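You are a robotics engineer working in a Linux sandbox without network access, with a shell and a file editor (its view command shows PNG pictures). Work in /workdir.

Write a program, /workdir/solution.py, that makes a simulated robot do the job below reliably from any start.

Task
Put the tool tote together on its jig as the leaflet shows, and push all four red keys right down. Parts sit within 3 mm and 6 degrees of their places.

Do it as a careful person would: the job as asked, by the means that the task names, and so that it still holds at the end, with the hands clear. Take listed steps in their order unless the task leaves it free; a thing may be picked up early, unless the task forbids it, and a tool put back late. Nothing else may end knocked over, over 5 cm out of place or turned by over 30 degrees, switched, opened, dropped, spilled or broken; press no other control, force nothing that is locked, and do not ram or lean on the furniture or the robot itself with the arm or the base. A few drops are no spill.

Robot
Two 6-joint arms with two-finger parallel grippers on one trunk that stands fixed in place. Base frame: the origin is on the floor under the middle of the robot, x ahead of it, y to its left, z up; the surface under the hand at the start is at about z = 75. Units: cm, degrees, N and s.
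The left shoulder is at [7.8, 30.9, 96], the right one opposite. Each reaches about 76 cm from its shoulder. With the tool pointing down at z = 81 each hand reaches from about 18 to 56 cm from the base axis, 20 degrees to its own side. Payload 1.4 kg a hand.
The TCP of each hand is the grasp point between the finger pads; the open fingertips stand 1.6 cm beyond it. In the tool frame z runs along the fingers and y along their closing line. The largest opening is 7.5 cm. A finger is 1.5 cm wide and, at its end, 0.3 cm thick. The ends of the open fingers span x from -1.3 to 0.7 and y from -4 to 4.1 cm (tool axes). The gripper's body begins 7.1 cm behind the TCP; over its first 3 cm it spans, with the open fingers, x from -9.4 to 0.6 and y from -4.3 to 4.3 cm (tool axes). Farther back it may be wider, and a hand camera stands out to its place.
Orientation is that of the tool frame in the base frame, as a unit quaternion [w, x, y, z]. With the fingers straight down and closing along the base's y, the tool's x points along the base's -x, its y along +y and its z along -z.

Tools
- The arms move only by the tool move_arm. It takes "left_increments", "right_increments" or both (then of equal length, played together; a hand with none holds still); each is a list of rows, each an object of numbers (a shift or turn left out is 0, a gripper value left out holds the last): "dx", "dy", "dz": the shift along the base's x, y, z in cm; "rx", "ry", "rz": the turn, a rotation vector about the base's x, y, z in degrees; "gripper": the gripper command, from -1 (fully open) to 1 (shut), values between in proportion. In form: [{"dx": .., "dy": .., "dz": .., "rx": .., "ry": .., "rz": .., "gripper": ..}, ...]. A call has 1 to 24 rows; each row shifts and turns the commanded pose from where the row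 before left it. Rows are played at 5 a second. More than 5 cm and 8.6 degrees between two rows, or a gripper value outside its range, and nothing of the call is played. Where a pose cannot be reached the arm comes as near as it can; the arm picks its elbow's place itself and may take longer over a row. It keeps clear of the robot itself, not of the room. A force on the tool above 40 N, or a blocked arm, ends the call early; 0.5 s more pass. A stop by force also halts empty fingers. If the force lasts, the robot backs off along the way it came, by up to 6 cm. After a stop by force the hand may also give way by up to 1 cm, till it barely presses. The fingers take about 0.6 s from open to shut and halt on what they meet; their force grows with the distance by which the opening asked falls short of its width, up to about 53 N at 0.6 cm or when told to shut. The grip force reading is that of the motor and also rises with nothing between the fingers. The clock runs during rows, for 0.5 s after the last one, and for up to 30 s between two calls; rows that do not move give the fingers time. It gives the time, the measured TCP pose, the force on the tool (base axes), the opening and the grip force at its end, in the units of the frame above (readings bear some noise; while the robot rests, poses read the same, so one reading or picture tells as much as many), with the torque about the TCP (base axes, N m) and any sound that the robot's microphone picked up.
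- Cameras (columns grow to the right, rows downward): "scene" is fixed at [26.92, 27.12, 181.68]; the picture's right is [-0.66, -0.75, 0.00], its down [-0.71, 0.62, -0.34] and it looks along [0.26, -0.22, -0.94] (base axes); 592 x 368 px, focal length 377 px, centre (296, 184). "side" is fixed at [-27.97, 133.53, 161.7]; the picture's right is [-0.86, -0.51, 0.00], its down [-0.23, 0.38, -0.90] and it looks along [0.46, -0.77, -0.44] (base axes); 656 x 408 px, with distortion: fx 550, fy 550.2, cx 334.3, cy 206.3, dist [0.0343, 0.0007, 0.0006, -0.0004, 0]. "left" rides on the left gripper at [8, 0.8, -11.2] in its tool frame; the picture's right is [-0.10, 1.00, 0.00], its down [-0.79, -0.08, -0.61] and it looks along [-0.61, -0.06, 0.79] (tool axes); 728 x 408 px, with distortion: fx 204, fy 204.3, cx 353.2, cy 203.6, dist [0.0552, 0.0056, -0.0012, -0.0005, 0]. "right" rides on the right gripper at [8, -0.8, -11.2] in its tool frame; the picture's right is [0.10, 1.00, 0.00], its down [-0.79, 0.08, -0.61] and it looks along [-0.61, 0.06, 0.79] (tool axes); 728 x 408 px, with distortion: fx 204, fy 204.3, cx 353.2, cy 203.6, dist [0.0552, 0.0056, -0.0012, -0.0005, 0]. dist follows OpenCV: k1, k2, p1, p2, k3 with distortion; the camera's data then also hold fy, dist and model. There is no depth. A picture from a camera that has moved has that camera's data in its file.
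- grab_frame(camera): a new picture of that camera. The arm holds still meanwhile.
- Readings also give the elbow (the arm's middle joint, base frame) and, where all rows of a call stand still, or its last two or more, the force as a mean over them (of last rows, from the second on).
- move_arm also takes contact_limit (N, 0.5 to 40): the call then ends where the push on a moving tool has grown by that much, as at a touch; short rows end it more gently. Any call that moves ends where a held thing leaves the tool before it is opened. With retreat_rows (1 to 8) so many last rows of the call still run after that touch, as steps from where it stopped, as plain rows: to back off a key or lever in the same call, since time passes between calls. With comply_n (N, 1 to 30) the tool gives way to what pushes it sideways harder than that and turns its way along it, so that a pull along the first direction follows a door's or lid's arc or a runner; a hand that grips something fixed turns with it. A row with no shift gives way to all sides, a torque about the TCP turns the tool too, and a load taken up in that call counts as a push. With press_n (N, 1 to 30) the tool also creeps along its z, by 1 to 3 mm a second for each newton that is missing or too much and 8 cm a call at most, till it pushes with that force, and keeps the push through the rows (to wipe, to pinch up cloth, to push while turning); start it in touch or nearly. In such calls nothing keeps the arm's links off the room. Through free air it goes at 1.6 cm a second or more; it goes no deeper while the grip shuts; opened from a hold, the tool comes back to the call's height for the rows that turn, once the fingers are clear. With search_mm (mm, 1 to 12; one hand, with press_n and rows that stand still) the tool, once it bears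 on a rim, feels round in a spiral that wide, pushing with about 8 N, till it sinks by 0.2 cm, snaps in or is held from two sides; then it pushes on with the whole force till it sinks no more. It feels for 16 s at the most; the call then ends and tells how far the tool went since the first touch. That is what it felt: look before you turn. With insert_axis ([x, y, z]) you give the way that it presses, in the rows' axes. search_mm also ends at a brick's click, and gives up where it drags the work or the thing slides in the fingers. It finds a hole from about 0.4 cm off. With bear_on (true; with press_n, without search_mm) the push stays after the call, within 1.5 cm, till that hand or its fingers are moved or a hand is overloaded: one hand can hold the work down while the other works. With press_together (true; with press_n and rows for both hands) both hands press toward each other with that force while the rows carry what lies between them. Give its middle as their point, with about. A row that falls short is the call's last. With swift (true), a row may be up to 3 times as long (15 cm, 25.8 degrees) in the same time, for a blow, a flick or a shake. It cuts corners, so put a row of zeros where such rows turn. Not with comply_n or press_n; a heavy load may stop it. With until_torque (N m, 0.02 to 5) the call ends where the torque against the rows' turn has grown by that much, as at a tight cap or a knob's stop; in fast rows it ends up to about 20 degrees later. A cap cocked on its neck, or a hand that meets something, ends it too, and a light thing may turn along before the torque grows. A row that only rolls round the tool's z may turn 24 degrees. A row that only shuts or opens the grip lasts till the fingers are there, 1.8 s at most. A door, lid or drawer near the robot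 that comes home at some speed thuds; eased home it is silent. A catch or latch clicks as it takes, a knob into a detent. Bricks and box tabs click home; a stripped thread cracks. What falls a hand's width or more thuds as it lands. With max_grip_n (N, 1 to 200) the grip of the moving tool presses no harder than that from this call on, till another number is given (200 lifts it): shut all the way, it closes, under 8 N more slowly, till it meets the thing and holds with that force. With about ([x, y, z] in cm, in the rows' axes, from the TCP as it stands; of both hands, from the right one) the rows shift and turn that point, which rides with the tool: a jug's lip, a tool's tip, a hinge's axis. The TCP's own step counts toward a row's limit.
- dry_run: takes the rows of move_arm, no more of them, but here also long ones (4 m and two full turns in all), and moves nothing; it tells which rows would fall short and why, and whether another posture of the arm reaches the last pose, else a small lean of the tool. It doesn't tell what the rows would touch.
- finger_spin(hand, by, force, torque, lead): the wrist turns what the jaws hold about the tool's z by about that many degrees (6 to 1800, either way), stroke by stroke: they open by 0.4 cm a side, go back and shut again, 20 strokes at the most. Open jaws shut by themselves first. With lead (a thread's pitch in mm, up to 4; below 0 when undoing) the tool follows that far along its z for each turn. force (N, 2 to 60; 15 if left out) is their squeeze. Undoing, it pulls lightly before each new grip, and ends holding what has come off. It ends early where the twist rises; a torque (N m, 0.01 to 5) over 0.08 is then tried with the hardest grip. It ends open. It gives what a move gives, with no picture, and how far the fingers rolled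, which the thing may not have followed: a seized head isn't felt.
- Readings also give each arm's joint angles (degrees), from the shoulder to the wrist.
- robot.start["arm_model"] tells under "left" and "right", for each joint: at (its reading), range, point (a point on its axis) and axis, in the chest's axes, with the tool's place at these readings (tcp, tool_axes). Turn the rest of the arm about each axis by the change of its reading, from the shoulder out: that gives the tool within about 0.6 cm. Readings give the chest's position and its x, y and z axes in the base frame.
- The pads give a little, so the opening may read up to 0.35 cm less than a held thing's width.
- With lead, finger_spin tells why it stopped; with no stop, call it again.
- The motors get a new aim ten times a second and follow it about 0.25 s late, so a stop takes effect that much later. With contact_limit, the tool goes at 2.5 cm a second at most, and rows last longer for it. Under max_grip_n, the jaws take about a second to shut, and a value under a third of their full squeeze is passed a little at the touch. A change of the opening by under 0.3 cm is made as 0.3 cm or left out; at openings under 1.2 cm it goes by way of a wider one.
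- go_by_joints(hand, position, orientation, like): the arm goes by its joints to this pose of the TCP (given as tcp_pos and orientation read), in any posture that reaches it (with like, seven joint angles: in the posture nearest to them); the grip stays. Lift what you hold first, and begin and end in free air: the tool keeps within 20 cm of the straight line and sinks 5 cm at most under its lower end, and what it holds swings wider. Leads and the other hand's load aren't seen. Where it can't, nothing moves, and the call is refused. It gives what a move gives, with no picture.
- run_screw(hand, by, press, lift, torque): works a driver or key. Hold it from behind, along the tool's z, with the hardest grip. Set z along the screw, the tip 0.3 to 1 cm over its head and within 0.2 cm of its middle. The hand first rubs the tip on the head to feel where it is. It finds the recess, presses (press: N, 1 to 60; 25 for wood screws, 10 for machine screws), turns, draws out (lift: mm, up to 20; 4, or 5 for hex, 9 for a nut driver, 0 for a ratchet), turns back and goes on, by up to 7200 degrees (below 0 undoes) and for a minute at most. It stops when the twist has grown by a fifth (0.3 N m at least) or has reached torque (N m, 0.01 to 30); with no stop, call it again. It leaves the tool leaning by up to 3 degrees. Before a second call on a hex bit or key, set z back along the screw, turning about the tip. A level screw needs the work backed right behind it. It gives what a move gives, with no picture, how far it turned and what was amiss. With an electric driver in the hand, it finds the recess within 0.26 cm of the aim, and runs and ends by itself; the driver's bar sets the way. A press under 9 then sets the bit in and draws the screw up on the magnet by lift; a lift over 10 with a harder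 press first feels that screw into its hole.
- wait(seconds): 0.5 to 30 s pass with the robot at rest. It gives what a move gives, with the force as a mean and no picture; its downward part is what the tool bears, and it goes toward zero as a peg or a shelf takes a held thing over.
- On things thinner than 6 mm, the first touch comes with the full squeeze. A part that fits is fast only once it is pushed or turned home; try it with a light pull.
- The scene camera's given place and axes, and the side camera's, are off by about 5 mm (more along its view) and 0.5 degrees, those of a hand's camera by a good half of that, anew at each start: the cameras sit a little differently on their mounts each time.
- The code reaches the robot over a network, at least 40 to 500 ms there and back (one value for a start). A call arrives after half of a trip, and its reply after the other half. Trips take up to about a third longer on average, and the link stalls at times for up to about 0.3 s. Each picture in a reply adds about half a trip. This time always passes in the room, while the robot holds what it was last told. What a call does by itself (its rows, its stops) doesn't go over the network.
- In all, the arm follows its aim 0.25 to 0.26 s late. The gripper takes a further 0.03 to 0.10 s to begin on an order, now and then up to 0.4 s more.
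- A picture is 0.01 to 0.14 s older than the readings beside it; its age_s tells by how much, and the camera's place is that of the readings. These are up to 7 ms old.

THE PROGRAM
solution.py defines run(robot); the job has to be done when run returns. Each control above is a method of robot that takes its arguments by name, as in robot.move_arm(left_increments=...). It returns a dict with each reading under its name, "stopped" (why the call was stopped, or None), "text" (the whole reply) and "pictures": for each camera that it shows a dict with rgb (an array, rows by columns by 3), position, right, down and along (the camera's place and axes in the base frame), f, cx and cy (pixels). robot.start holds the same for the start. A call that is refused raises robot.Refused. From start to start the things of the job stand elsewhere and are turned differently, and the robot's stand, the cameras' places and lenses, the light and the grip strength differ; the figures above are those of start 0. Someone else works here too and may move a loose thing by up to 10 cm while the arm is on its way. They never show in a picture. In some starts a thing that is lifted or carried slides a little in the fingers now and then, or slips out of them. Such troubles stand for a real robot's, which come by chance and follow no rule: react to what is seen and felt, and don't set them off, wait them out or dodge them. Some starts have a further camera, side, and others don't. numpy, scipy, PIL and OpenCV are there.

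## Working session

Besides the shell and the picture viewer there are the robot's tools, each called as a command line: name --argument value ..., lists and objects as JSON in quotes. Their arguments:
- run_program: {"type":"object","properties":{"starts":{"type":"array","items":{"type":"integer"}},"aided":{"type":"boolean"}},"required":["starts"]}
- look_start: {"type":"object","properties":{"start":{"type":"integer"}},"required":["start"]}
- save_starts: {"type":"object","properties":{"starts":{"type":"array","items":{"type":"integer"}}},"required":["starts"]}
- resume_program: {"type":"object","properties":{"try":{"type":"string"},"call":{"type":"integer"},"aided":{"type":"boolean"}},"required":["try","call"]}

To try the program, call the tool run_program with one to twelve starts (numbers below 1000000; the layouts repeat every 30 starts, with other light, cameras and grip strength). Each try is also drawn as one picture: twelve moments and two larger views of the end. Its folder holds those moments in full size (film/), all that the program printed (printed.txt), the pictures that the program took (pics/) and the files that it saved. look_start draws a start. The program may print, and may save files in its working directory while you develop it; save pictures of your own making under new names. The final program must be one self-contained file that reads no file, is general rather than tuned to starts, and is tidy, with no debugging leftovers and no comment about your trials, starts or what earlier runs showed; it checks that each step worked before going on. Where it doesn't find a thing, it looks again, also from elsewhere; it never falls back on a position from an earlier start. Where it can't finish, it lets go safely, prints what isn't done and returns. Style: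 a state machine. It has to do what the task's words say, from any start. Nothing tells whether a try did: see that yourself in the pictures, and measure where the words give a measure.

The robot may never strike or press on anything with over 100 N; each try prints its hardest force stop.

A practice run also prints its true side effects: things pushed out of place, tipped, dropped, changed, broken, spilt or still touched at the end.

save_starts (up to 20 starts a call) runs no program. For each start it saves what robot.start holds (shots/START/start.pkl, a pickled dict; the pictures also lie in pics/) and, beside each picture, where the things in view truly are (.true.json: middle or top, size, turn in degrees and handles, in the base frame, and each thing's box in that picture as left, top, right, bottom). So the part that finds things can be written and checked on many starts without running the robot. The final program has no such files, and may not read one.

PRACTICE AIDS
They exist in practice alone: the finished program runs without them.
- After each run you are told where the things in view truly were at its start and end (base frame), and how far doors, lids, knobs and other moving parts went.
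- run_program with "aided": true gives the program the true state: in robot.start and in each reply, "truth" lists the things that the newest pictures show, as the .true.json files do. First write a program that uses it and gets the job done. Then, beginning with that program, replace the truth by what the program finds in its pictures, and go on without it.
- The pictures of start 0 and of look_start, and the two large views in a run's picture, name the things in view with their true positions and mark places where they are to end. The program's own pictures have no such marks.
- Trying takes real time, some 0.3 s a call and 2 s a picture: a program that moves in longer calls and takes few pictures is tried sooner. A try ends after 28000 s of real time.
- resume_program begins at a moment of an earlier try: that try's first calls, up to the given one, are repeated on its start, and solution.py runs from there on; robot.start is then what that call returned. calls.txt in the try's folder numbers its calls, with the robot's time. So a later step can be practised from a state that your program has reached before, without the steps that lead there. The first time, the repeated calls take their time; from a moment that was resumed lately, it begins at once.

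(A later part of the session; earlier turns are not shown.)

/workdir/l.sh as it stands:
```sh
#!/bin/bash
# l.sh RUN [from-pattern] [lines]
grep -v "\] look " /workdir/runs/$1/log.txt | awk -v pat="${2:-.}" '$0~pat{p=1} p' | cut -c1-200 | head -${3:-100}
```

```bash
cd /workdir && ./l.sh 030_start10 "== fetch far side" 200 | grep -v "stroke\|slide . *to" | cut -c1-175 | head -60
```

```text
[345] == fetch far side t=521
[349]  travel r (-2.24 -36.01 7.50) miss (-0.16 0.04 -0.02 | -0.2 -0.2 -0.1) room 32
[350]  confirm side (-0.02 -36.05 -0.02) true(0.0 -36.0 2.5 y-180 t0) est-true(-0.02 -0.04 -0.02)
[353]  confirm side (-0.01 -36.06 -0.02) true(0.0 -36.0 2.5 y-180 t0) est-true(-0.01 -0.05 -0.02)
[355]  grip r 0 -> 0.93
[355]  took right side merit 1.00 open 3.2 []
[357]  watch side at (-5.09 -35.97 -1.79 | -0.7 0.2 -90.1) inhand (-0.19 0.00 0.02 | 0.2 0.1 -0.2) true(0.0 -35.8 4.5 y180 t1) est-true(0.01 -0.03 0.01)
[357] == carry_over far side t=542
[361]  travel r (5.08 -0.79 17.17) miss (0.04 0.02 -0.18 | 0.2 0.2 0.1) room 17
[361] == fit_side far side t=552
[365]  travel l (-4.90 2.15 24.33) miss (0.11 -0.43 0.69 | -0.9 -0.9 -0.0) room 58
[365]  observer (-17.53 6.75 22.41)
[366]  recapture left side False 0.64
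[367]  watch side at (-0.00 0.02 9.21 | -0.6 -0.1 -0.4) inhand (-0.17 0.00 0.06 | 0.4 0.4 -0.1) true(5.0 0.2 15.6 y-90 t0) est-true(0.03 -0.06 -0.09)
[367] ## far side, fit_side: the right arm cannot reach that far
[367] == recover far side t=560
[369]  watch side at (0.02 0.02 9.36 | -0.8 -0.3 -0.5) inhand (-0.31 -0.00 -0.00 | 0.5 0.6 -0.1) true(5.0 0.2 15.6 y-90 t0) est-true(0.03 -0.05 0.06)
[369] == fit_side far side t=560
[372]  travel l (-4.90 2.15 24.33) miss (0.07 -0.14 0.32 | -0.3 -0.3 0.2) room 58
[372]  observer (-17.47 6.50 22.62)
[374]  watch side at (0.03 0.01 9.35 | -0.9 -0.3 -0.5) inhand (-0.30 -0.00 0.00 | 0.6 0.6 -0.1) true(5.0 0.2 15.6 y-90 t0) est-true(0.04 -0.05 0.05)
[374] ## far side, fit_side: the right arm cannot reach that far
[374] == recover far side t=563
[376]  watch side at (0.03 0.01 9.35 | -0.9 -0.3 -0.5) inhand (-0.31 -0.00 0.00 | 0.6 0.6 -0.2) true(5.0 0.2 15.6 y-90 t0) est-true(0.04 -0.05 0.05)
[376] == fit_side far side t=563
[379]  travel l (-4.90 2.15 24.33) miss (-0.05 0.02 -0.14 | 0.0 -0.0 0.1) room 58
[379]  observer (-17.35 6.31 22.99)
[381]  watch side at (0.04 0.01 9.36 | -0.8 -0.3 -0.5) inhand (-0.32 -0.00 -0.00 | 0.6 0.6 -0.2) true(5.0 0.1 15.6 y-90 t0) est-true(0.04 0.06 0.06)
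[381] ## far side, fit_side: the right arm cannot reach that far
[381] == recover far side t=565
[383]  watch side at (0.04 0.00 9.35 | -0.9 -0.3 -0.5) inhand (-0.32 -0.00 0.00 | 0.6 0.6 -0.1) true(5.0 0.1 15.6 y-90 t0) est-true(0.04 0.06 0.05)
[384] ## far side, recover: no place to put the side down
[384] == recover far side t=569
[385]  recapture left side True 0.74
[386]  watch side at (1.06 0.20 6.79 | -1.7 -3.3 -0.7) inhand (-0.51 -0.02 -0.15 | 1.1 4.5 0.1) true(5.9 0.4 12.8 y-91 t3) est-true(0.03 0.02 0.28)
[386] == fit_side far side t=569
[389]  travel l (-6.14 0.33 18.14) miss (-0.10 0.04 -0.15 | 0.3 0.3 0.1) room 50
[389]  observer (-19.23 1.09 19.51)
[390]  recapture left side False 0.52
[391]  watch side at (1.07 0.22 6.67 | -1.3 -3.3 -1.2) inhand (-0.40 -0.01 -0.13 | 1.4 4.1 0.2) true(5.9 0.4 12.8 y-91 t3) est-true(0.03 -0.01 0.17)
[397]  recapture left side True 0.71
[398]  watch side at (0.46 -0.35 8.31 | -0.6 1.2 3.3) inhand (-0.14 -0.00 0.04 | 0.8 4.7 0.4) true(5.4 -0.2 14.7 y-86 t1) est-true(0.11 0.04 -0.09)
[400]  recapture left side True 0.73
[401]  watch side at (0.84 -0.11 9.08 | 0.3 -0.5 3.2) inhand (-0.43 -0.00 -0.03 | 0.8 4.5 0.2) true(5.7 -0.1 15.2 y-86 t1) est-true(0.11 0.16 0.18)
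[404]  watch side at (0.69 -0.29 8.75 | -0.3 0.1 3.0) inhand (-0.41 -0.00 -0.04 | 0.8 4.6 0.2) true(5.6 -0.2 14.9 y-86 t0) est-true(0.09 0.10 0.15)
[411]  recapture left side False 0.60
[412]  watch side at (0.02 -0.38 5.47 | -1.0 -0.3 -0.3) inhand (-0.45 -0.00 -0.02 | 0.8 5.2 0.1) true(4.9 -0.2 11.6 y-90 t0) est-true(0.10 -0.00 0.17)
[412] ## far side, fit_side: the side has missed the way in
[412] == recover far side t=595
[413]  recapture left side False 0.53
[414]  watch side at (0.01 -0.28 5.44 | -0.7 -0.3 -0.3) inhand (-0.45 -0.00 0.06 | 0.7 4.9 0.1) true(4.9 -0.2 11.6 y-90 t0) est-true(0.10 0.08 0.14)
[414] == fit_side far side t=595
[417]  travel l (-6.81 0.33 15.73) miss (0.08 0.03 0.10 | -0.5 -0.3 -0.1) room 40
[417]  observer (-20.06 1.08 14.22)
[418]  recapture left side False 0.59
[419]  watch side at (0.01 -0.25 5.35 | -0.6 -0.2 -0.2) inhand (-0.36 -0.01 0.09 | 0.7 4.8 0.1) true(4.9 -0.2 11.6 y-89 t0) est-true(0.09 0.06 0.05)
[420]  recapture left side False 0.56
[421]  watch side at (-0.00 -0.26 5.34 | -0.6 -0.2 -0.1) inhand (-0.34 -0.01 0.07 | 0.7 4.8 0.2) true(4.9 -0.2 11.6 y-89 t0) est-true(0.09 0.04 0.04)
[427]  watch side at (-0.05 -0.15 2.87 | -0.0 -0.3 -0.1) inhand (-0.36 -0.01 0.03 | 0.7 4.8 0.1) true(4.9 0.0 9.1 y-89 t1) est-true(0.07 -0.04 0.07)
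[436]  recapture left side False 0.63
```

```bash
cd /workdir && ./l.sh 030_start10 "== fetch handle" 60 | grep -v "stroke\|slide . *to" | cut -c1-175 | head -30; echo ...; ./l.sh 030_start10 "== fetch left key of the handle" 60 | grep -v "stroke\|slide . *to" | cut -c1-175 | head -24; ./l.sh 030_start10 "== fetch right key of the bottom" 30 | cut -c1-175 | head -12
```

```text
[654] == fetch handle t=921
[656]  travel r (-27.52 -47.91 26.93) miss (-0.08 0.00 0.16 | -0.2 0.0 0.2) room 6
[659] !! stopped in row 23 (left hand): the force on the tool passed its limit at 40 N (the readings are from after the stop); the commanded pose is now the measured one ["lef
[659] ## handle, fetch: the left arm was stopped: stopped in row 23 (left hand): the force on the tool passed its limit at 40 N (the readings are from after the stop); the com
[659] == recover handle t=934
[660] !! stopped in row 1 (left hand): the force on the tool passed its limit at 40 N (the readings are from after the stop); the commanded pose is now the measured one ["left
[661] == next_slot handle t=935
[661] == fetch handle t=935
[663]  travel l (-5.19 51.23 12.26) miss (0.19 0.25 -0.62 | -0.4 -0.1 0.3) room 8
[664] ## handle, fetch: a handle is no longer where it was
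[664] == recover handle t=937
[666]  find handle (-6.53 44.22 0.88) [0.01 0.01 1.  ] yaw -173 true(-6.6 44.2 0.8 y7 t0) est-true(0.07 0.02 0.08)
[666] == next_slot handle t=940
[666] == fetch handle t=940
[669]  travel l (-5.24 37.56 12.11) miss (-0.03 0.04 -0.34 | 0.7 -0.9 -0.2) room 23
[670]  find handle (-6.55 44.24 0.83) [-0.01 -0.01  1.  ] yaw 7 true(-6.6 44.2 0.8 y7 t0) est-true(0.05 0.04 0.03)
[670] == fetch handle t=950
[672]  travel l (-8.62 44.00 4.42) miss (0.18 0.08 -0.39 | 0.4 0.5 0.5) room 43
[673]  confirm handle (-6.58 44.26 0.82) true(-6.6 44.2 0.8 y7 t0) est-true(0.02 0.06 0.02)
[677]  confirm handle (-6.66 44.26 0.80) true(-6.6 44.2 0.8 y7 t0) est-true(-0.06 0.06 -0.00)
[680]  grip l 0 -> 2.12
[680]  took left handle merit 1.00 open 4.4 []
[682]  watch handle at (-6.59 44.34 -9.32 | -0.8 1.1 96.3) inhand (-0.08 0.01 -0.00 | 0.0 0.0 0.0) true(-6.5 44.3 2.9 y7 t1) est-true(-0.11 0.03 -0.00)
[682] == carry_over handle t=965
[685]  travel l (-0.05 30.24 13.32) miss (-0.24 -0.04 0.30 | -0.5 -1.0 0.6) room 17
[685] == fit_handle handle t=971
[690]  travel r (-10.83 11.15 14.56) miss (-0.08 0.10 -0.17 | -0.3 0.3 -0.1) room 46
[690]  observer (-24.35 6.72 13.18)
[692]  watch handle at (0.22 28.58 -0.22 | 0.2 0.8 -0.8) inhand (-0.10 -0.00 -0.02 | 0.0 -0.1 0.1) true(0.1 28.6 12.0 y-90 t1) est-true(0.10 -0.02 0.00)
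[699]  watch handle at (0.05 26.98 -0.06 | 0.3 0.2 0.3) inhand (-0.08 -0.00 0.01 | 0.1 0.1 0.0) true(0.0 27.0 12.2 y-89 t1) est-true(0.03 -0.02 -0.04)
...
[847] == fetch left key of the handle t=1177
[851]  travel l (-27.21 50.38 26.91) miss (0.14 -0.07 0.40 | -0.1 0.4 -0.8) room 7
[853]  travel r (-12.88 1.25 10.79) miss (0.03 0.12 -0.22 | 0.4 -0.3 0.1) room 13
[854]  find key (-12.46 -4.00 1.09) [-1.   -0.05 -0.  ] yaw 19 true(-12.4 -4.0 1.1 y-70 t90) est-true(-0.06 0.00 -0.01)
[854] == fetch left key of the handle t=1194
[857]  travel r (-14.02 -4.65 5.11) miss (0.06 -0.16 0.14 | -0.3 -0.2 -0.3) room 55
[858]  confirm key (-12.45 -4.00 1.10) true(-12.4 -4.0 1.1 y-70 t90) est-true(-0.05 -0.00 -0.00)
[860]  confirm key (-12.44 -4.00 1.10) true(-12.4 -4.0 1.1 y-70 t90) est-true(-0.04 -0.00 -0.00)
[862]  grip r 0 -> 1.33
[862]  took right key merit 0.99 open 3.6 [13]
[864]  recapture right key False 0.47
[864]  watch key at (-12.47 -16.14 -9.54 | 116.8 21.8 -118.4) inhand (-0.01 -0.00 -0.01 | 0.0 -0.0 0.0) true(-12.4 -4.2 3.3 y-71 t90) est-true(0.05 0.04 -0.01)
[864] == relay left key of the handle t=1208
[868]  travel r (-14.68 2.53 3.93) miss (-0.09 0.23 0.00 | -0.0 0.0 0.2) room 39
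[869]  recapture right key False 0.56
[869]  watch key at (-13.03 -9.13 -10.03 | -102.3 -19.8 89.3) inhand (-0.02 0.00 -0.00 | 0.0 0.0 0.0) true(-12.9 2.9 2.8 y-111 t90) est-true(-0.01 -0.05 0.01)
[871]  recapture right key False 0.53
[871]  watch key at (-13.13 -9.22 -10.97 | -102.4 -19.4 89.0) inhand (-0.03 0.01 0.00 | 0.1 0.0 0.0) true(-13.0 2.8 1.9 y-111 t90) est-true(-0.00 -0.05 -0.04)
[872]  slide r T to (-14.71 2.53 2.37) miss (-0.05 -0.07 -0.09 | -0.2 -0.3 -0.2) F [-1. -1.  0.]
[873]  grip r 2.13 -> 2.12
[873] == fetch left key of the handle t=1217
[875]  travel l (-1.79 28.56 5.72) miss (0.36 0.16 0.05 | -1.1 1.3 -0.4) room 27
[876]  find key (-5.48 23.30 0.60) [-0.  1.  0.] yaw 107 true(-5.5 23.3 0.7 y107 t90) est-true(0.02 0.00 -0.10)
[876] == fetch left key of the handle t=1238
[191] == fetch right key of the bottom t=250
[195]  travel l (-5.14 41.16 6.43) miss (-0.02 0.04 -0.15 | 0.2 0.2 0.2) room 32
[196]  find key (-5.68 34.75 1.10) [-1.  0.  0.] yaw -178 true(-5.7 34.7 1.1 y92 t90) est-true(0.02 0.05 0.00)
[196] == fetch right key of the bottom t=262
[200]  travel l (-4.23 34.80 5.00) miss (-0.07 -0.10 -0.03 | -0.1 0.1 0.2) room 35
[201]  confirm key (-5.67 34.76 1.12) true(-5.7 34.7 1.1 y92 t90) est-true(0.03 0.06 0.02)
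[202]  slide l  to (-4.22 34.80 2.52) miss (0.19 0.09 0.04 | -0.2 -0.1 -0.2) F [-4.  1.  0.]
[203]  confirm key (-5.66 34.76 1.13) true(-5.7 34.7 1.1 y92 t90) est-true(0.04 0.06 0.03)
[204]  slide l  to (-4.22 34.81 2.54) miss (-0.15 -0.02 -0.08 | -0.0 0.0 0.1) F [-5. -0.  1.]
[205]  slide l  to (-4.22 34.81 2.54) miss (-0.03 0.07 0.01 | 0.3 -0.2 -0.0) F [ 2. -0.  0.]
[206]  grip l 0 -> 1.33
[206]  took left key merit 0.99 open 3.6 [10]
```

```bash
cd /workdir && ./l.sh 030_start7 "== fetch right key of the bottom" 200 | grep -v "stroke\|slide . *to" | cut -c1-150 | awk '/ dry /{n++; if(n>3) next} !/ dry /{n=0} 1' | head -40; ./l.sh 030_start13 "== fetch right key of the handle" 200 | grep -v "stroke\|slide . *to" | cut -c1-150 | head -24; ./l.sh 030_start28; grep look runs/030_start28/log.txt | cut -c1-200
```

```text
[204] == fetch right key of the bottom t=253
[208]  travel l (-11.79 29.35 9.32) miss (-0.07 0.10 0.01 | 0.2 0.1 0.1) room 25
[209]  find key (-15.30 23.91 0.70) [0. 1. 0.] yaw 89 true(-15.3 23.9 0.7 y90 t90) est-true(0.00 0.01 0.00)
[209] == fetch right key of the bottom t=263
[213]  travel l (-15.31 22.47 4.31) miss (-0.11 -0.06 0.07 | -0.1 0.1 -0.1) room 44
[214]  confirm key (-15.30 23.90 0.71) true(-15.3 23.9 0.7 y90 t90) est-true(-0.00 0.00 0.01)
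[216]  confirm key (-15.31 23.89 0.71) true(-15.3 23.9 0.7 y90 t90) est-true(-0.01 -0.01 0.01)
[220]  grip l 0 -> 2.09
[220]  took left key merit 1.00 open 4.4 [1]
[222]  watch key at (-15.18 36.06 -0.62 | 90.2 0.1 0.4) inhand (-0.06 0.00 0.16 | 0.0 0.1 -0.4) true(-15.3 24.0 3.0 y148 t90) est-true(0.03 -0.02 -0.0
[222] == relay right key of the bottom t=283
[226]  travel l (-14.30 -3.47 3.46) miss (-0.04 0.04 0.13 | 0.1 -0.2 0.1) room 10
[227]  watch key at (-12.98 9.03 -1.49 | 77.4 -54.3 -54.5) inhand (-0.09 0.01 0.16 | 0.0 0.1 -0.5) true(-13.0 -3.1 2.1 y124 t90) est-true(-0.05 0.05 0
[229]  watch key at (-12.86 9.10 -2.27 | 77.6 -54.2 -54.5) inhand (-0.09 0.01 0.17 | 0.1 0.1 -0.6) true(-12.9 -3.0 1.3 y124 t90) est-true(-0.04 0.00 0
[230]  slide l T to (-14.28 -3.45 1.92) miss (0.06 0.03 -0.17 | 0.1 0.1 -0.2) F [ 3. -5.  1.]
[231]  grip l 2.8899999999999997 -> 2.9
[232] == fetch right key of the bottom t=294
[236]  travel l (-23.34 53.15 27.50) miss (-0.09 -0.09 -0.09 | -0.4 0.3 -0.1) room 6
[240]  travel r (-13.51 1.65 10.59) miss (-0.22 -0.00 0.04 | -0.3 0.2 -0.0) room 19
[241]  find key (-12.94 -2.89 0.67) [-0.01  1.   -0.  ] yaw 19 true(-12.9 -2.9 0.7 y-178 t90) est-true(-0.04 0.01 -0.03)
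[241] == fetch right key of the bottom t=312
[242]  dry right hand would fall short: row 21 (row 21: the arm would meet the robot's body; short by 0.5 cm and 3.0 degrees; no cl
[243]  dry right hand would fall short: row 22 (row 22: the arm would meet the robot's body; short by 2.5 cm and 0.0 degrees; no cl
[244]  dry right hand would fall short: row 22 (row 22: the arm would meet the robot's body; short by 4.5 cm and 0.0 degrees; no cl
[261] ## right key of the bottom, fetch: no clear way for the right arm
[261] == recover right key of the bottom t=312
[263] == next_slot right key of the bottom t=326
[263] == fetch right key of the bottom t=326
[265]  travel r (-13.52 1.68 10.52) miss (-0.09 0.03 -0.04 | -0.2 0.2 0.3) room 20
[266]  find key (-12.94 -2.88 0.67) [-0.02  1.   -0.  ] yaw 19 true(-12.9 -2.9 0.7 y-178 t90) est-true(-0.04 0.02 -0.03)
[266] == fetch right key of the bottom t=328
[267]  dry right hand would fall short: row 21 (row 21: the arm would meet the robot's body; short by 0.5 cm and 4.0 degrees; no cl
[268]  dry right hand would fall short: row 22 (row 22: the arm would meet the robot's body; short by 2.5 cm and 0.0 degrees; no cl
[269]  dry right hand would fall short: row 22 (row 22: the arm would meet the robot's body; short by 4.5 cm and 0.0 degrees; no cl
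[286] ## right key of the bottom, fetch: no clear way for the right arm
[286] == recover right key of the bottom t=328
[288] == next_slot right key of the bottom t=342
[288] == fetch right key of the bottom t=342
[290]  travel r (-13.52 1.68 10.52) miss (0.06 -0.03 -0.16 | -0.1 0.1 0.4) room 20
[291]  find key (-12.95 -2.89 0.67) [-0.01  1.   -0.  ] yaw 19 true(-12.9 -2.9 0.7 y-178 t90) est-true(-0.05 0.01 -0.03)
[771] == fetch right key of the handle t=1382
[773]  travel l (-2.55 28.67 6.53) miss (0.14 0.07 0.16 | 0.2 -0.6 -0.1) room 23
[774]  find key (-7.02 25.18 0.56) [ 0.02  1.   -0.01] yaw 119 true(-7.1 25.2 0.7 y120 t90) est-true(0.08 -0.02 -0.14)
[774] == fetch right key of the handle t=1389
[778]  travel l (-5.63 23.54 3.92) miss (-0.26 -0.05 -0.17 | 0.1 0.4 0.0) room 21
[779]  confirm key (-7.04 25.15 0.59) true(-7.1 25.2 0.7 y120 t90) est-true(0.06 -0.05 -0.11)
[782]  confirm key (-7.05 25.13 0.60) true(-7.1 25.2 0.7 y120 t90) est-true(0.05 -0.07 -0.10)
[786]  grip l 0 -> 0.0
[787]  grip l 3.6 -> 3.6
[787] ## right key of the handle, fetch: the fingers did not close on the key
[787] == recover right key of the handle t=1410
[789] == next_slot right key of the handle t=1412
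[789] == fetch right key of the handle t=1412
[793]  travel l (-1.87 24.43 6.16) miss (0.07 0.04 -0.06 | 0.2 -0.1 -0.2) room 20
[794]  find key (-7.19 26.55 0.64) [ 0.05  1.   -0.  ] yaw 87 true(-7.2 26.5 0.7 y149 t90) est-true(0.01 0.05 -0.06)
[794] == fetch right key of the handle t=1422
[798]  travel l (-7.14 26.54 4.25) miss (-0.10 0.15 -0.08 | -0.0 -0.0 0.1) room 38
[799]  confirm key (-7.18 26.55 0.65) true(-7.2 26.5 0.7 y149 t90) est-true(0.02 0.05 -0.05)
[801]  confirm key (-7.18 26.56 0.66) true(-7.2 26.5 0.7 y149 t90) est-true(0.02 0.06 -0.04)
[802]  grip l 0 -> 5.08
[802]  took left key merit 0.59 open 7.4 [20]
[804]  watch key at (-7.09 38.88 -10.07 | 89.9 -4.8 -0.5) inhand (0.05 -0.00 -0.07 | 0.0 -0.1 -0.1) true(-7.3 26.5 2.8 y139 t90) est-true(0.06 -0.04 -
[804] == relay right key of the handle t=1437
[809]  travel l (-16.43 -3.19 3.23) miss (-0.27 0.18 -0.63 | 0.4 0.9 -0.1) room 21
[0] == find_jig bottom t=0 (0.00 0.00 0.00 | 0.0 0.0 0.0) true(0.0 0.0 2.6 y-90 t0) est-true(0.00 0.00 0.05)
[3] == survey bottom t=6 (0.00 0.00 0.00 | 0.0 0.0 0.0) 
[5]  travel r (-9.00 -26.00 19.00) miss (0.17 0.02 -0.17 | -0.1 -0.4 0.3) room 23
[8]  travel r (-9.00 -12.00 18.00) miss (0.19 -0.17 -0.08 | 0.0 -0.2 0.0) room 31
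[11]  travel r (-22.85 -48.01 27.07) miss (-0.08 0.13 0.06 | 0.2 0.4 -0.5) room 6
[13]  travel l (-9.00 15.00 19.00) miss (-0.14 0.13 -0.26 | -0.0 0.2 -0.3) room 23
[16]  travel l (-9.00 35.00 19.00) miss (0.40 0.21 0.09 | 0.1 -0.4 0.6) room 22
[18]  find key (-5.16 37.22 0.70) [0. 1. 0.] yaw 122 true(-5.2 37.2 0.7 y123 t90) est-true(0.04 0.02 -0.00)
[20]  travel l (-4.00 26.00 19.00) miss (-0.02 -0.07 0.18 | 0.0 -0.1 -0.0) room 22
[21]  find handle (11.66 42.68 0.30) [0.7  0.44 0.56] yaw -167 true(-1.7 42.6 0.8 y-1 t0) est-true(13.36 0.08 -0.50)
[21]  find key (-4.10 24.13 0.68) [ 0.    1.   -0.02] yaw 113 true(-4.1 24.2 0.7 y114 t90) est-true(-0.00 -0.07 -0.02)
[23]  travel l (-7.00 19.00 18.00) miss (0.03 -0.04 0.31 | -0.3 -0.3 -0.0) room 22
[24]  find key (-15.08 26.18 0.70) [-0.01  1.   -0.  ] yaw 18 true(-15.0 26.2 0.7 y19 t90) est-true(-0.08 -0.02 0.00)
[24] == next_slot bottom t=40 (-0.01 -0.01 0.02 | -0.0 -0.1 -0.0) true(0.0 0.0 2.6 y-90 t0) est-true(-0.02 -0.01 0.07)
[24] == search left end t=40
[24] Traceback (most recent call last):
  File "/workdir/dev/dbg.py", line 124, in drive
    state=job.step(state) if hasattr(job,'step') else state()
          ~~~~~~~~^^^^^^^
  File "/workdir/dev/tote.py", line 1823, in step
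    return state()
  File "/workdir/dev/tote.py", line 1878, in search
    self.hands.look_at(self.world.arms[spot[1] < -5], spots, toward, 22)
                       ~~~~~~~~~~~~~~~^^^^^^^^^^^^^^
TypeError: list indices must be integers or slices, not numpy.bool

[6] look right fit 0.88 0.6s bottom:0.96 end:0.69 end:0.65 side:0.85 side:0.85
[9] look right fit 0.82 0.6s bottom:0.95 end:0.60 end:0.63 side:0.94 side:0.70 divider:1.00 divider:0.81
[14] look left fit 0.49 0.6s bottom:0.63 end:0.50 end:0.48 side:0.39 side:0.24 divider:0.84 divider:0.57
[17] look left fit 0.50 0.5s bottom:0.53 end:0.85 end:0.63 divider:0.90 divider:0.72
[18] look left fit 0.48 0.2s bottom:0.53 end:0.55 end:0.65 divider:0.93 divider:0.76
[21] look left fit 0.61 0.3s bottom:0.62 end:0.49 divider:0.89 divider:0.80
[24] look left fit 0.55 0.3s bottom:0.67 end:0.57 end:0.61 divider:0.74 divider:0.81 handle:0.01 key:0.80 key:0.90
    self.hands.look_at(self.world.arms[spot[1] < -5], spots, toward, 22)
```

```bash
cd /workdir && ls && wc -l src/*.py && cat r.sh l.sh && cat src/00* 2>/dev/null; cat src/10_geometry.py src/20_shapes.py
```

```text
dev
l.sh
pics
r.sh
runs
shots
solution.py
src
start0
v
   202 src/10_geometry.py
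   117 src/20_shapes.py
   160 src/30_view.py
   233 src/40_arm.py
   169 src/45_leaflet.py
   276 src/50_world.py
   127 src/55_finder.py
   262 src/60_plan.py
   232 src/70_skills.py
   367 src/80_job.py
  2145 total
#!/bin/bash
# r.sh RUN CALL 'stop expression'  -> writes the dev stub
cd /workdir; python dev/build.py
R=None; [ "$1" != "-" ] && R="('$1',$2)"
cat > solution.py <<F
import os; os.environ['OMP_NUM_THREADS']='1'; os.environ['OPENBLAS_NUM_THREADS']='1'
import sys; sys.path.insert(0,'/workdir/dev')
from dbg import *
def run(robot):
    drive(robot,$R,lambda j,s:${3:-False})
F
python -c "
import sys; sys.path.insert(0,'dev')
import dbg"
#!/bin/bash
# l.sh RUN [from-pattern] [lines]
grep -v "\] look " /workdir/runs/$1/log.txt | awk -v pat="${2:-.}" '$0~pat{p=1} p' | cut -c1-200 | head -${3:-100}
"""Puts the tool tote together on its jig, in the order of the leaflet.

The parts and the jig are modelled as solids. Every picture of a hand camera is matched against
these solids, which tells where the parts are and how far each arm is from its readings.
Lengths are in cm. Poses are 4 x 4 matrices in the jig's frame: the origin lies on the board under
the middle of the tote, x points away from the robot, y to its left and z up.
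"""
import contextlib
import functools
import itertools
from typing import NamedTuple

import cv2
import numpy as np
from scipy.optimize import least_squares
from scipy.spatial import cKDTree
from scipy.spatial.transform import Rotation

DEG = np.pi / 180
X, Y, Z = np.eye(3)


# ---------------------------------------------------------------- rigid motions

def pose(turn=np.eye(3), place=(0, 0, 0)):
    place = np.asarray(place, float)
    out = np.zeros(np.broadcast_shapes(turn.shape[:-2], place.shape[:-1]) + (4, 4))
    out[..., :3, :3], out[..., :3, 3], out[..., 3, 3] = turn, place, 1
    return out


def shift(*place):
    return pose(place=place if len(place) == 3 else place[0])


def spin(axis, angle):
    """Turn about the x, y or z axis by an angle, or by each of many angles."""
    i, j = {"x": (1, 2), "y": (2, 0), "z": (0, 1)}[axis]
    out = np.tile(np.eye(4), np.shape(angle) + (1, 1))
    out[..., i, i] = out[..., j, j] = np.cos(angle)
    out[..., j, i], out[..., i, j] = np.sin(angle), -np.sin(angle)
    return out


def inverse(frame):
    back = np.swapaxes(frame[..., :3, :3], -1, -2)
    return pose(back, -(back @ frame[..., :3, 3:])[..., 0])


def carry(frame, points):
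    """Points given in a frame, or in each of many frames, as seen from outside it."""
    return points @ np.swapaxes(frame[..., :3, :3], -1, -2) + frame[..., None, :3, 3]


def twist(step):
    """The motion that shifts by step[:3] and turns by the rotation vector step[3:]."""
    step = np.asarray(step, float)
    return pose(Rotation.from_rotvec(step[..., 3:]).as_matrix(), step[..., :3])


def apart(frame, reference):
    """Shift and rotation vector, in the outer axes, that take the reference to the frame."""
    turn = Rotation.from_matrix(frame[:3, :3] @ reference[:3, :3].T)
    return np.r_[frame[:3, 3] - reference[:3, 3], turn.as_rotvec()]


def between(start, end, shares):
    step = np.outer(shares, apart(end, start))
    return pose(twist(step)[:, :3, :3] @ start[:3, :3], start[:3, 3] + step[:, :3])


def adjoint(frame):
    """Turns a small motion in the frame's own axes into one about the outer origin."""
    turn = frame[:3, :3]
    return np.block([[turn, np.cross(frame[:3, 3], turn.T).T], [np.zeros((3, 3)), turn]])


def spread(shifts, turns):
    """Six standard deviations from shifts in cm and turns in degrees."""
    return np.r_[np.ones(3) * shifts, np.ones(3) * turns * DEG]


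def tool_at(place, heading, lean, roll=0):
    """A tool that points down and leans its tips toward the heading; the camera trails."""
    return (shift(place) @ spin("z", heading * DEG) @ spin("y", (180 - lean) * DEG)
            @ spin("z", roll * DEG))


# ---------------------------------------------------------------- solids

MIRROR_ONE = ((1, 1), (-1, 1))
MIRROR_BOTH = ((1, 1), (-1, 1), (1, -1), (-1, -1))


def box(x0, x1, y0, y1, z0, z1):
    """A convex solid, as rows of outward normal and distance."""
    limits = np.sort([[x0, x1], [y0, y1], [z0, z1]])
    return np.vstack([np.c_[-np.eye(3), -limits[:, 0]], np.c_[np.eye(3), limits[:, 1]]])


def bevel(solid, plane, start, end, mirrors=((1, 1),)):
    """Cuts off what lies beyond a line drawn in the plane of two axes."""
    axes = ["xyz".index(axis) for axis in plane]
    middle = corners(solid).mean(0)[axes]
    for mirror in mirrors:
        a, b = np.multiply(start, mirror), np.multiply(end, mirror)
        normal = np.array([b[1] - a[1], a[0] - b[0]]) / np.linalg.norm(b - a)
        normal *= np.sign(normal @ (a - middle))
        face = np.zeros(4)
        face[axes], face[3] = normal, normal @ a
        solid = np.vstack([solid, face])
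    return solid


def corners(solid):
    triples = solid[np.array(list(itertools.combinations(range(len(solid)), 3)))]
    triples = triples[np.abs(np.linalg.det(triples[..., :3])) > 1e-6]
    points = np.linalg.solve(triples[..., :3], triples[..., 3:])[..., 0]
    return np.unique(points[(points @ solid[:, :3].T <= solid[:, 3] + 1e-7).all(1)].round(8), axis=0)


def has_volume(solid):
    points = corners(solid)
    return len(points) > 3 and (solid[:, 3] - solid[:, :3] @ points.mean(0)).min() > 1e-3


def carve(solid, holes):
    """The convex pieces that remain of a solid once the holes are taken out of it."""
    pieces = [solid]
    for hole in holes:
        hit = [piece for piece in pieces if has_volume(np.vstack([piece, hole]))]
        pieces = [piece for piece in pieces if not any(piece is other for other in hit)]
        for piece, k in itertools.product(hit, range(len(hole))):
            rest = np.unique(np.vstack([piece, hole[:k], -hole[k]]), axis=0)
            if has_volume(rest):
                touching = np.abs(corners(rest) @ rest[:, :3].T - rest[:, 3]) < 1e-6
                pieces.append(rest[touching.sum(0) >= 3])
    return pieces


class Shape:
    """A union of convex pieces, with points along its real edges."""

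    def __init__(self, pieces, material, pitch=0.25):
        self.material = material
        most = max(map(len, pieces))
        self.faces = np.array([np.resize(piece, (most, 4)) for piece in pieces])
        self.corners = [corners(piece) for piece in pieces]
        self.low, self.high = np.vstack(self.corners).min(0), np.vstack(self.corners).max(0)
        self.points, self.tangents, self.lengths = self.trace_edges(pieces, pitch)
        feet = self.points - (self.points * self.tangents).sum(1, keepdims=True) * self.tangents
        self.lines = np.unique(np.c_[feet, np.abs(self.tangents)].round(3) + 0.0, axis=0, return_inverse=True)[1]
        cells = np.floor(self.points / 0.8)
        self.outline = self.points[np.unique(cells, axis=0, return_index=True)[1]]

    def trace_edges(self, pieces, pitch):
        rows = []
        for piece, points in zip(pieces, self.corners):
            on_face = np.abs(points @ piece[:, :3].T - piece[:, 3]) < 1e-6
            for i, j in itertools.combinations(range(len(piece)), 2):
                ends = points[on_face[:, i] & on_face[:, j]]
                length = np.linalg.norm(ends[-1] - ends[0]) if len(ends) == 2 else 0
                if length > 0.1:
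                    count = max(1, round(length / pitch))
                    tangent = (ends[1] - ends[0]) / length
                    rows += [np.r_[ends[0] + (k + 0.5) * length / count * tangent, tangent,
                                   piece[i, :3], length / count] for k in range(count)]
        points, tangents, normals, lengths = np.split(np.array(rows), [3, 6, 9], axis=1)
        angles = (np.arange(72)[:, None, None] + 0.5) * 5 * DEG
        rings = points + 0.01 * (normals * np.cos(angles) + np.cross(tangents, normals) * np.sin(angles))
        filled = (self.distance(rings.reshape(-1, 3)) < 0).reshape(72, -1).sum(0)
        real = (np.abs(filled - 36) > 1) & (filled < 70)
        for i, j in sorted(cKDTree(points).query_pairs(0.6 * pitch)):
            in_line = np.linalg.norm(np.cross(points[i] - points[j], tangents[i])) < 1e-4
            if real[i] and in_line and abs(tangents[i] @ tangents[j]) > 0.999:
                real[j] = False
        return points[real], tangents[real], lengths[real, 0]

    def distance(self, points):
        """Below zero inside; outside it never overstates the gap."""
        return np.min([(points @ faces[:, :3].T - faces[:, 3]).max(1) for faces in self.faces], axis=0)

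    def cast(self, origins, rays):
        """How far along each ray the shape is met, and the normal of the face there."""
        reach, normals = np.full(len(rays), np.inf), np.zeros((len(rays), 3))
        origins = np.broadcast_to(origins, rays.shape)
        with np.errstate(divide="ignore", invalid="ignore"):
            a, b = (self.low - origins) / rays, (self.high - origins) / rays
            k = np.flatnonzero(np.maximum(np.minimum(a, b).max(1), 0) <= np.maximum(a, b).min(1))
            if not len(k):
                return reach, normals
            flat, size = self.faces.reshape(-1, 4), (len(k), *self.faces.shape[:2])
            rate = (rays[k] @ flat[:, :3].T).reshape(size)
            meet = (flat[:, 3] - origins[k] @ flat[:, :3].T).reshape(size) / rate
        entries = np.where(rate < 0, meet, -np.inf)
        entry, leave = entries.max(2), np.where(rate >= 0, meet, np.inf).min(2)
        entry[~((entry <= leave) & (entry > 0))] = np.inf
        each, piece = np.arange(len(k)), entry.argmin(1)
        reach[k] = entry[each, piece]
        normals[k] = self.faces[piece, entries[each, piece].argmax(1), :3]
        return reach, normals


# ---------------------------------------------------------------- the kit, the jig and the hand

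TABLE_HEIGHT = 75.0
BOARD_THICKNESS = 1.1
FLOOR = 3.8
END_Y, SIDE_X, DIVIDER_Y, KEY_Y, HANDLE_Z = 10.7, 5.0, 3.5, 12.1, 12.2
KEY_NECK = 0.2
BOARD_MIDDLE, BOARD_REACH = np.array([-2.5, 0]), np.array([17.5, 46])
RACK, POCKETS = (-10.0, 26.5), (-7.2, -2.4, 2.4, 7.2)


def bottom_shape():
    tenons = bevel(box(-2, 2, -15, 15, 2.4, FLOOR), "xy", (1.78, 15), (2, 14.7), MIRROR_BOTH)
    tenons = bevel(tenons, "yz", (15, 3.6), (14.7, FLOOR), MIRROR_ONE)
    tenons = bevel(tenons, "yz", (15, 2.6), (14.7, 2.4), MIRROR_ONE)
    holes = [box(-0.53, 0.53, 11.3 * s, 12.9 * s, 0, 9) for s in (1, -1)]
    cleats = [box(-4.7, 4.7, 6.15 * s, 7.2 * s, 1.5, 2.4) for s in (1, -1)]
    return Shape(carve(tenons, [box(-9, 9, -10, 10, 0, 9)] + holes)
                 + [box(-5.5, 5.5, -10, 10, 2.4, FLOOR)] + cleats, "pine")


def end_shape():
    """Stands on its origin, with its grooves toward -y."""
    panel = bevel(box(-6.6, 6.6, -0.7, 0.7, 0, 14.6), "xz", (2.6, 14.6), (6.6, 9), MIRROR_ONE)
    grooves = [box(4.46 * s, 5.54 * s, -2, -0.2, 3.75, 20) for s in (1, -1)]
    holes = [box(-3.6, 3.6, -2, 2, -1, 1), box(-2.05, 2.05, -2, 2, 2.35, 3.85),
             box(-1.15, 1.15, -2, 2, 11.35, 13.05)]
    return Shape(carve(panel, grooves + holes), "cherry")


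def side_shape():
    """Stands on its origin, with its grooves toward -y."""
    plank = bevel(box(-10.45, 10.45, -0.5, 0.5, 0, 5), "xz", (10.25, 0), (10.45, 0.3), MIRROR_ONE)
    return Shape(carve(plank, [box(3.06 * s, 3.94 * s, -2, -0.1, -1, 9) for s in (1, -1)]), "pine")


def divider_shape():
    plate = bevel(box(-4.85, 4.85, -0.4, 0.4, 0, 4.8), "xz", (4.65, 0), (4.85, 0.3), MIRROR_ONE)
    return Shape([bevel(plate, "xz", (4.7, 4.8), (4.85, 4.55), MIRROR_ONE)], "pine")


def handle_shape():
    bar = bevel(box(-15, 15, -1.1, 1.1, -0.8, 0.8), "xy", (15, 0.85), (14.55, 1.1), MIRROR_BOTH)
    bar = bevel(bar, "xz", (15, 0.57), (14.55, 0.8), MIRROR_BOTH)
    return Shape(carve(bar, [box(11.3 * s, 12.9 * s, -0.53, 0.53, -2, 2) for s in (1, -1)]), "walnut")


def key_shape():
    """The head is up and broad along x."""
    shank = box(-0.5, 0.5, -0.69, 0.69, -2.6, KEY_NECK)
    shank = bevel(shank, "xz", (0.2, -2.6), (0.5, -1.4), MIRROR_ONE)
    shank = bevel(shank, "yz", (0.38, -2.6), (0.69, -1.4), MIRROR_ONE)
    head = bevel(box(-1.1, 1.1, -0.7, 0.7, KEY_NECK, 2.6), "yz", (0.44, 2.6), (0.7, 2.34), MIRROR_ONE)
    return Shape([shank, bevel(head, "xz", (0.84, 2.6), (1.1, 2.34), MIRROR_ONE)], "red", pitch=0.15)


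def holder_shape(inner, outer, slot, width, height):
    return Shape([box(inner * a, outer * a, slot * b, width * b, 0, height) for a, b in MIRROR_BOTH],
                 "pine")


def jig_shapes():
    """Name, shape and place of everything that is fixed to the board."""
    fences = [box(5.6 * s, 6.6 * s, -4, 4, 0, 3.3) for s in (1, -1)]
    pockets = [box(-0.58, 0.58, y - 0.78, y + 0.78, -1, 9) for y in POCKETS]
    for_end = holder_shape(4.2, 6.2, 0.75, 1.25, 1.4)
    for_side = holder_shape(7.0, 8.2, 0.55, 1.05, 1.0)
    for_divider = holder_shape(2.9, 4.1, 0.45, 0.95, 1.0)
    return [("board", Shape([box(-20, 15, -46, 46, -BOARD_THICKNESS, 0)], "blue", 0.6), (0, 0)),
            ("label", Shape([box(11, 14.1, -10, 10, 0, 0.02)], "white"), (0, 0)),
            ("block", Shape([box(-5.5, 5.5, -6, 6, 0, 2.4)] + fences, "pine"), (0, 0)),
            ("rack", Shape(carve(box(-1.3, 1.3, -9, 9, 0, 3), pockets), "pine"), RACK),
            ("holder", for_end, (5, 22.2)), ("holder", for_end, (5, -22.2)),
            ("holder", for_side, (0, -30)), ("holder", for_side, (0, -36)),
            ("holder", for_divider, (5, 29)), ("holder", for_divider, (5, 34.5))]


def finger_shape():
    """The finger on the tool's +y side, with its pad at y = 0."""
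    tip = bevel(box(-2.72, 0.75, 0, 0.62, -1.48, 1.38), "xz", (-0.8, 1.38), (-2.72, -1.48))
    root = bevel(box(-6, 0.75, 0, 2.65, -6.3, -1.48), "xz", (-2.72, -1.48), (-3.74, -3))
    return Shape([bevel(tip, "yz", (0.24, 1.38), (0.62, -1.48)), bevel(root, "yz", (0.62, -1.48), (1.68, -4))], "black")


def palm_shape():
    return Shape([box(-9.4, 1.0, -4.6, 4.6, -14, -5.0), box(-9.4, 1.0, -6.6, 6.6, -6.6, -4.6)], "black", 2.0)


def wrist_shape():
    """The gripper's motor, and the camera with its strut."""
    return Shape([box(-8, -0.8, -3.6, 3.6, -23, -14), box(1, 10.2, -2.4, 2.4, -14.6, -10.2)], "black", 4.0)


def limb_shape():
    return Shape([box(-4.5, 4.5, -4.5, 4.5, -4, 29)], "black", 8.0)


@functools.lru_cache(maxsize=32)
def hand_points(opening):
    """Points on the fingers, the palm, the motor and the camera, in the tool's frame."""
    points = []
    for z, far, thickness in ((1.6, -0.4, 0.3), (1.1, -0.75, 0.4), (0.6, -1.1, 0.55), (0, -1.5, 0.7),
                              (-0.8, -2.1, 0.9), (-1.6, -2.8, 1.1), (-2.4, -3.5, 1.35),
                              (-3.2, -4.2, 1.65), (-4, -5.1, 2), (-4.6, -6, 2.3), (-5.1, -7.2, 2.5),
                              (-5.5, -9.4, 2.5), (-6.2, -9.4, 2.5), (-7, -9.4, 2.5)):
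        across = np.array([opening / 2, opening / 2 + thickness])
        points += itertools.product(np.linspace(far, 0.8, int(0.8 - far) + 2), np.r_[across, -across], [z])
    for x, y, z in itertools.product(np.linspace(-9.4, 0.6, 9), np.linspace(-4.3, 4.3, 9), (-6.2, -7.6, -9)):
        if z > -7 or abs(y) > 4.2 or abs(x + 4.4) > 4.9:
            points.append((x, y, z))
    for angle, z in itertools.product(np.arange(12) * 30 * DEG, np.arange(-10, -20, -1.5)):
        points.append((2.9 * np.cos(angle) - 4.4, 2.9 * np.sin(angle), z))
    strut = np.linspace((-1.5, 0, -13), (8.5, 0, -12.2), 9)
    camera = np.array(list(itertools.product((-1.4, 0, 1.4), (-2.1, -0.7, 0.7, 2.1), (-2.8, -1.4, 0))))
    return np.vstack([points, strut + Y, strut - Y, carry(shift(8, 0, -11.2) @ spin("y", -37.6 * DEG), camera)])
```

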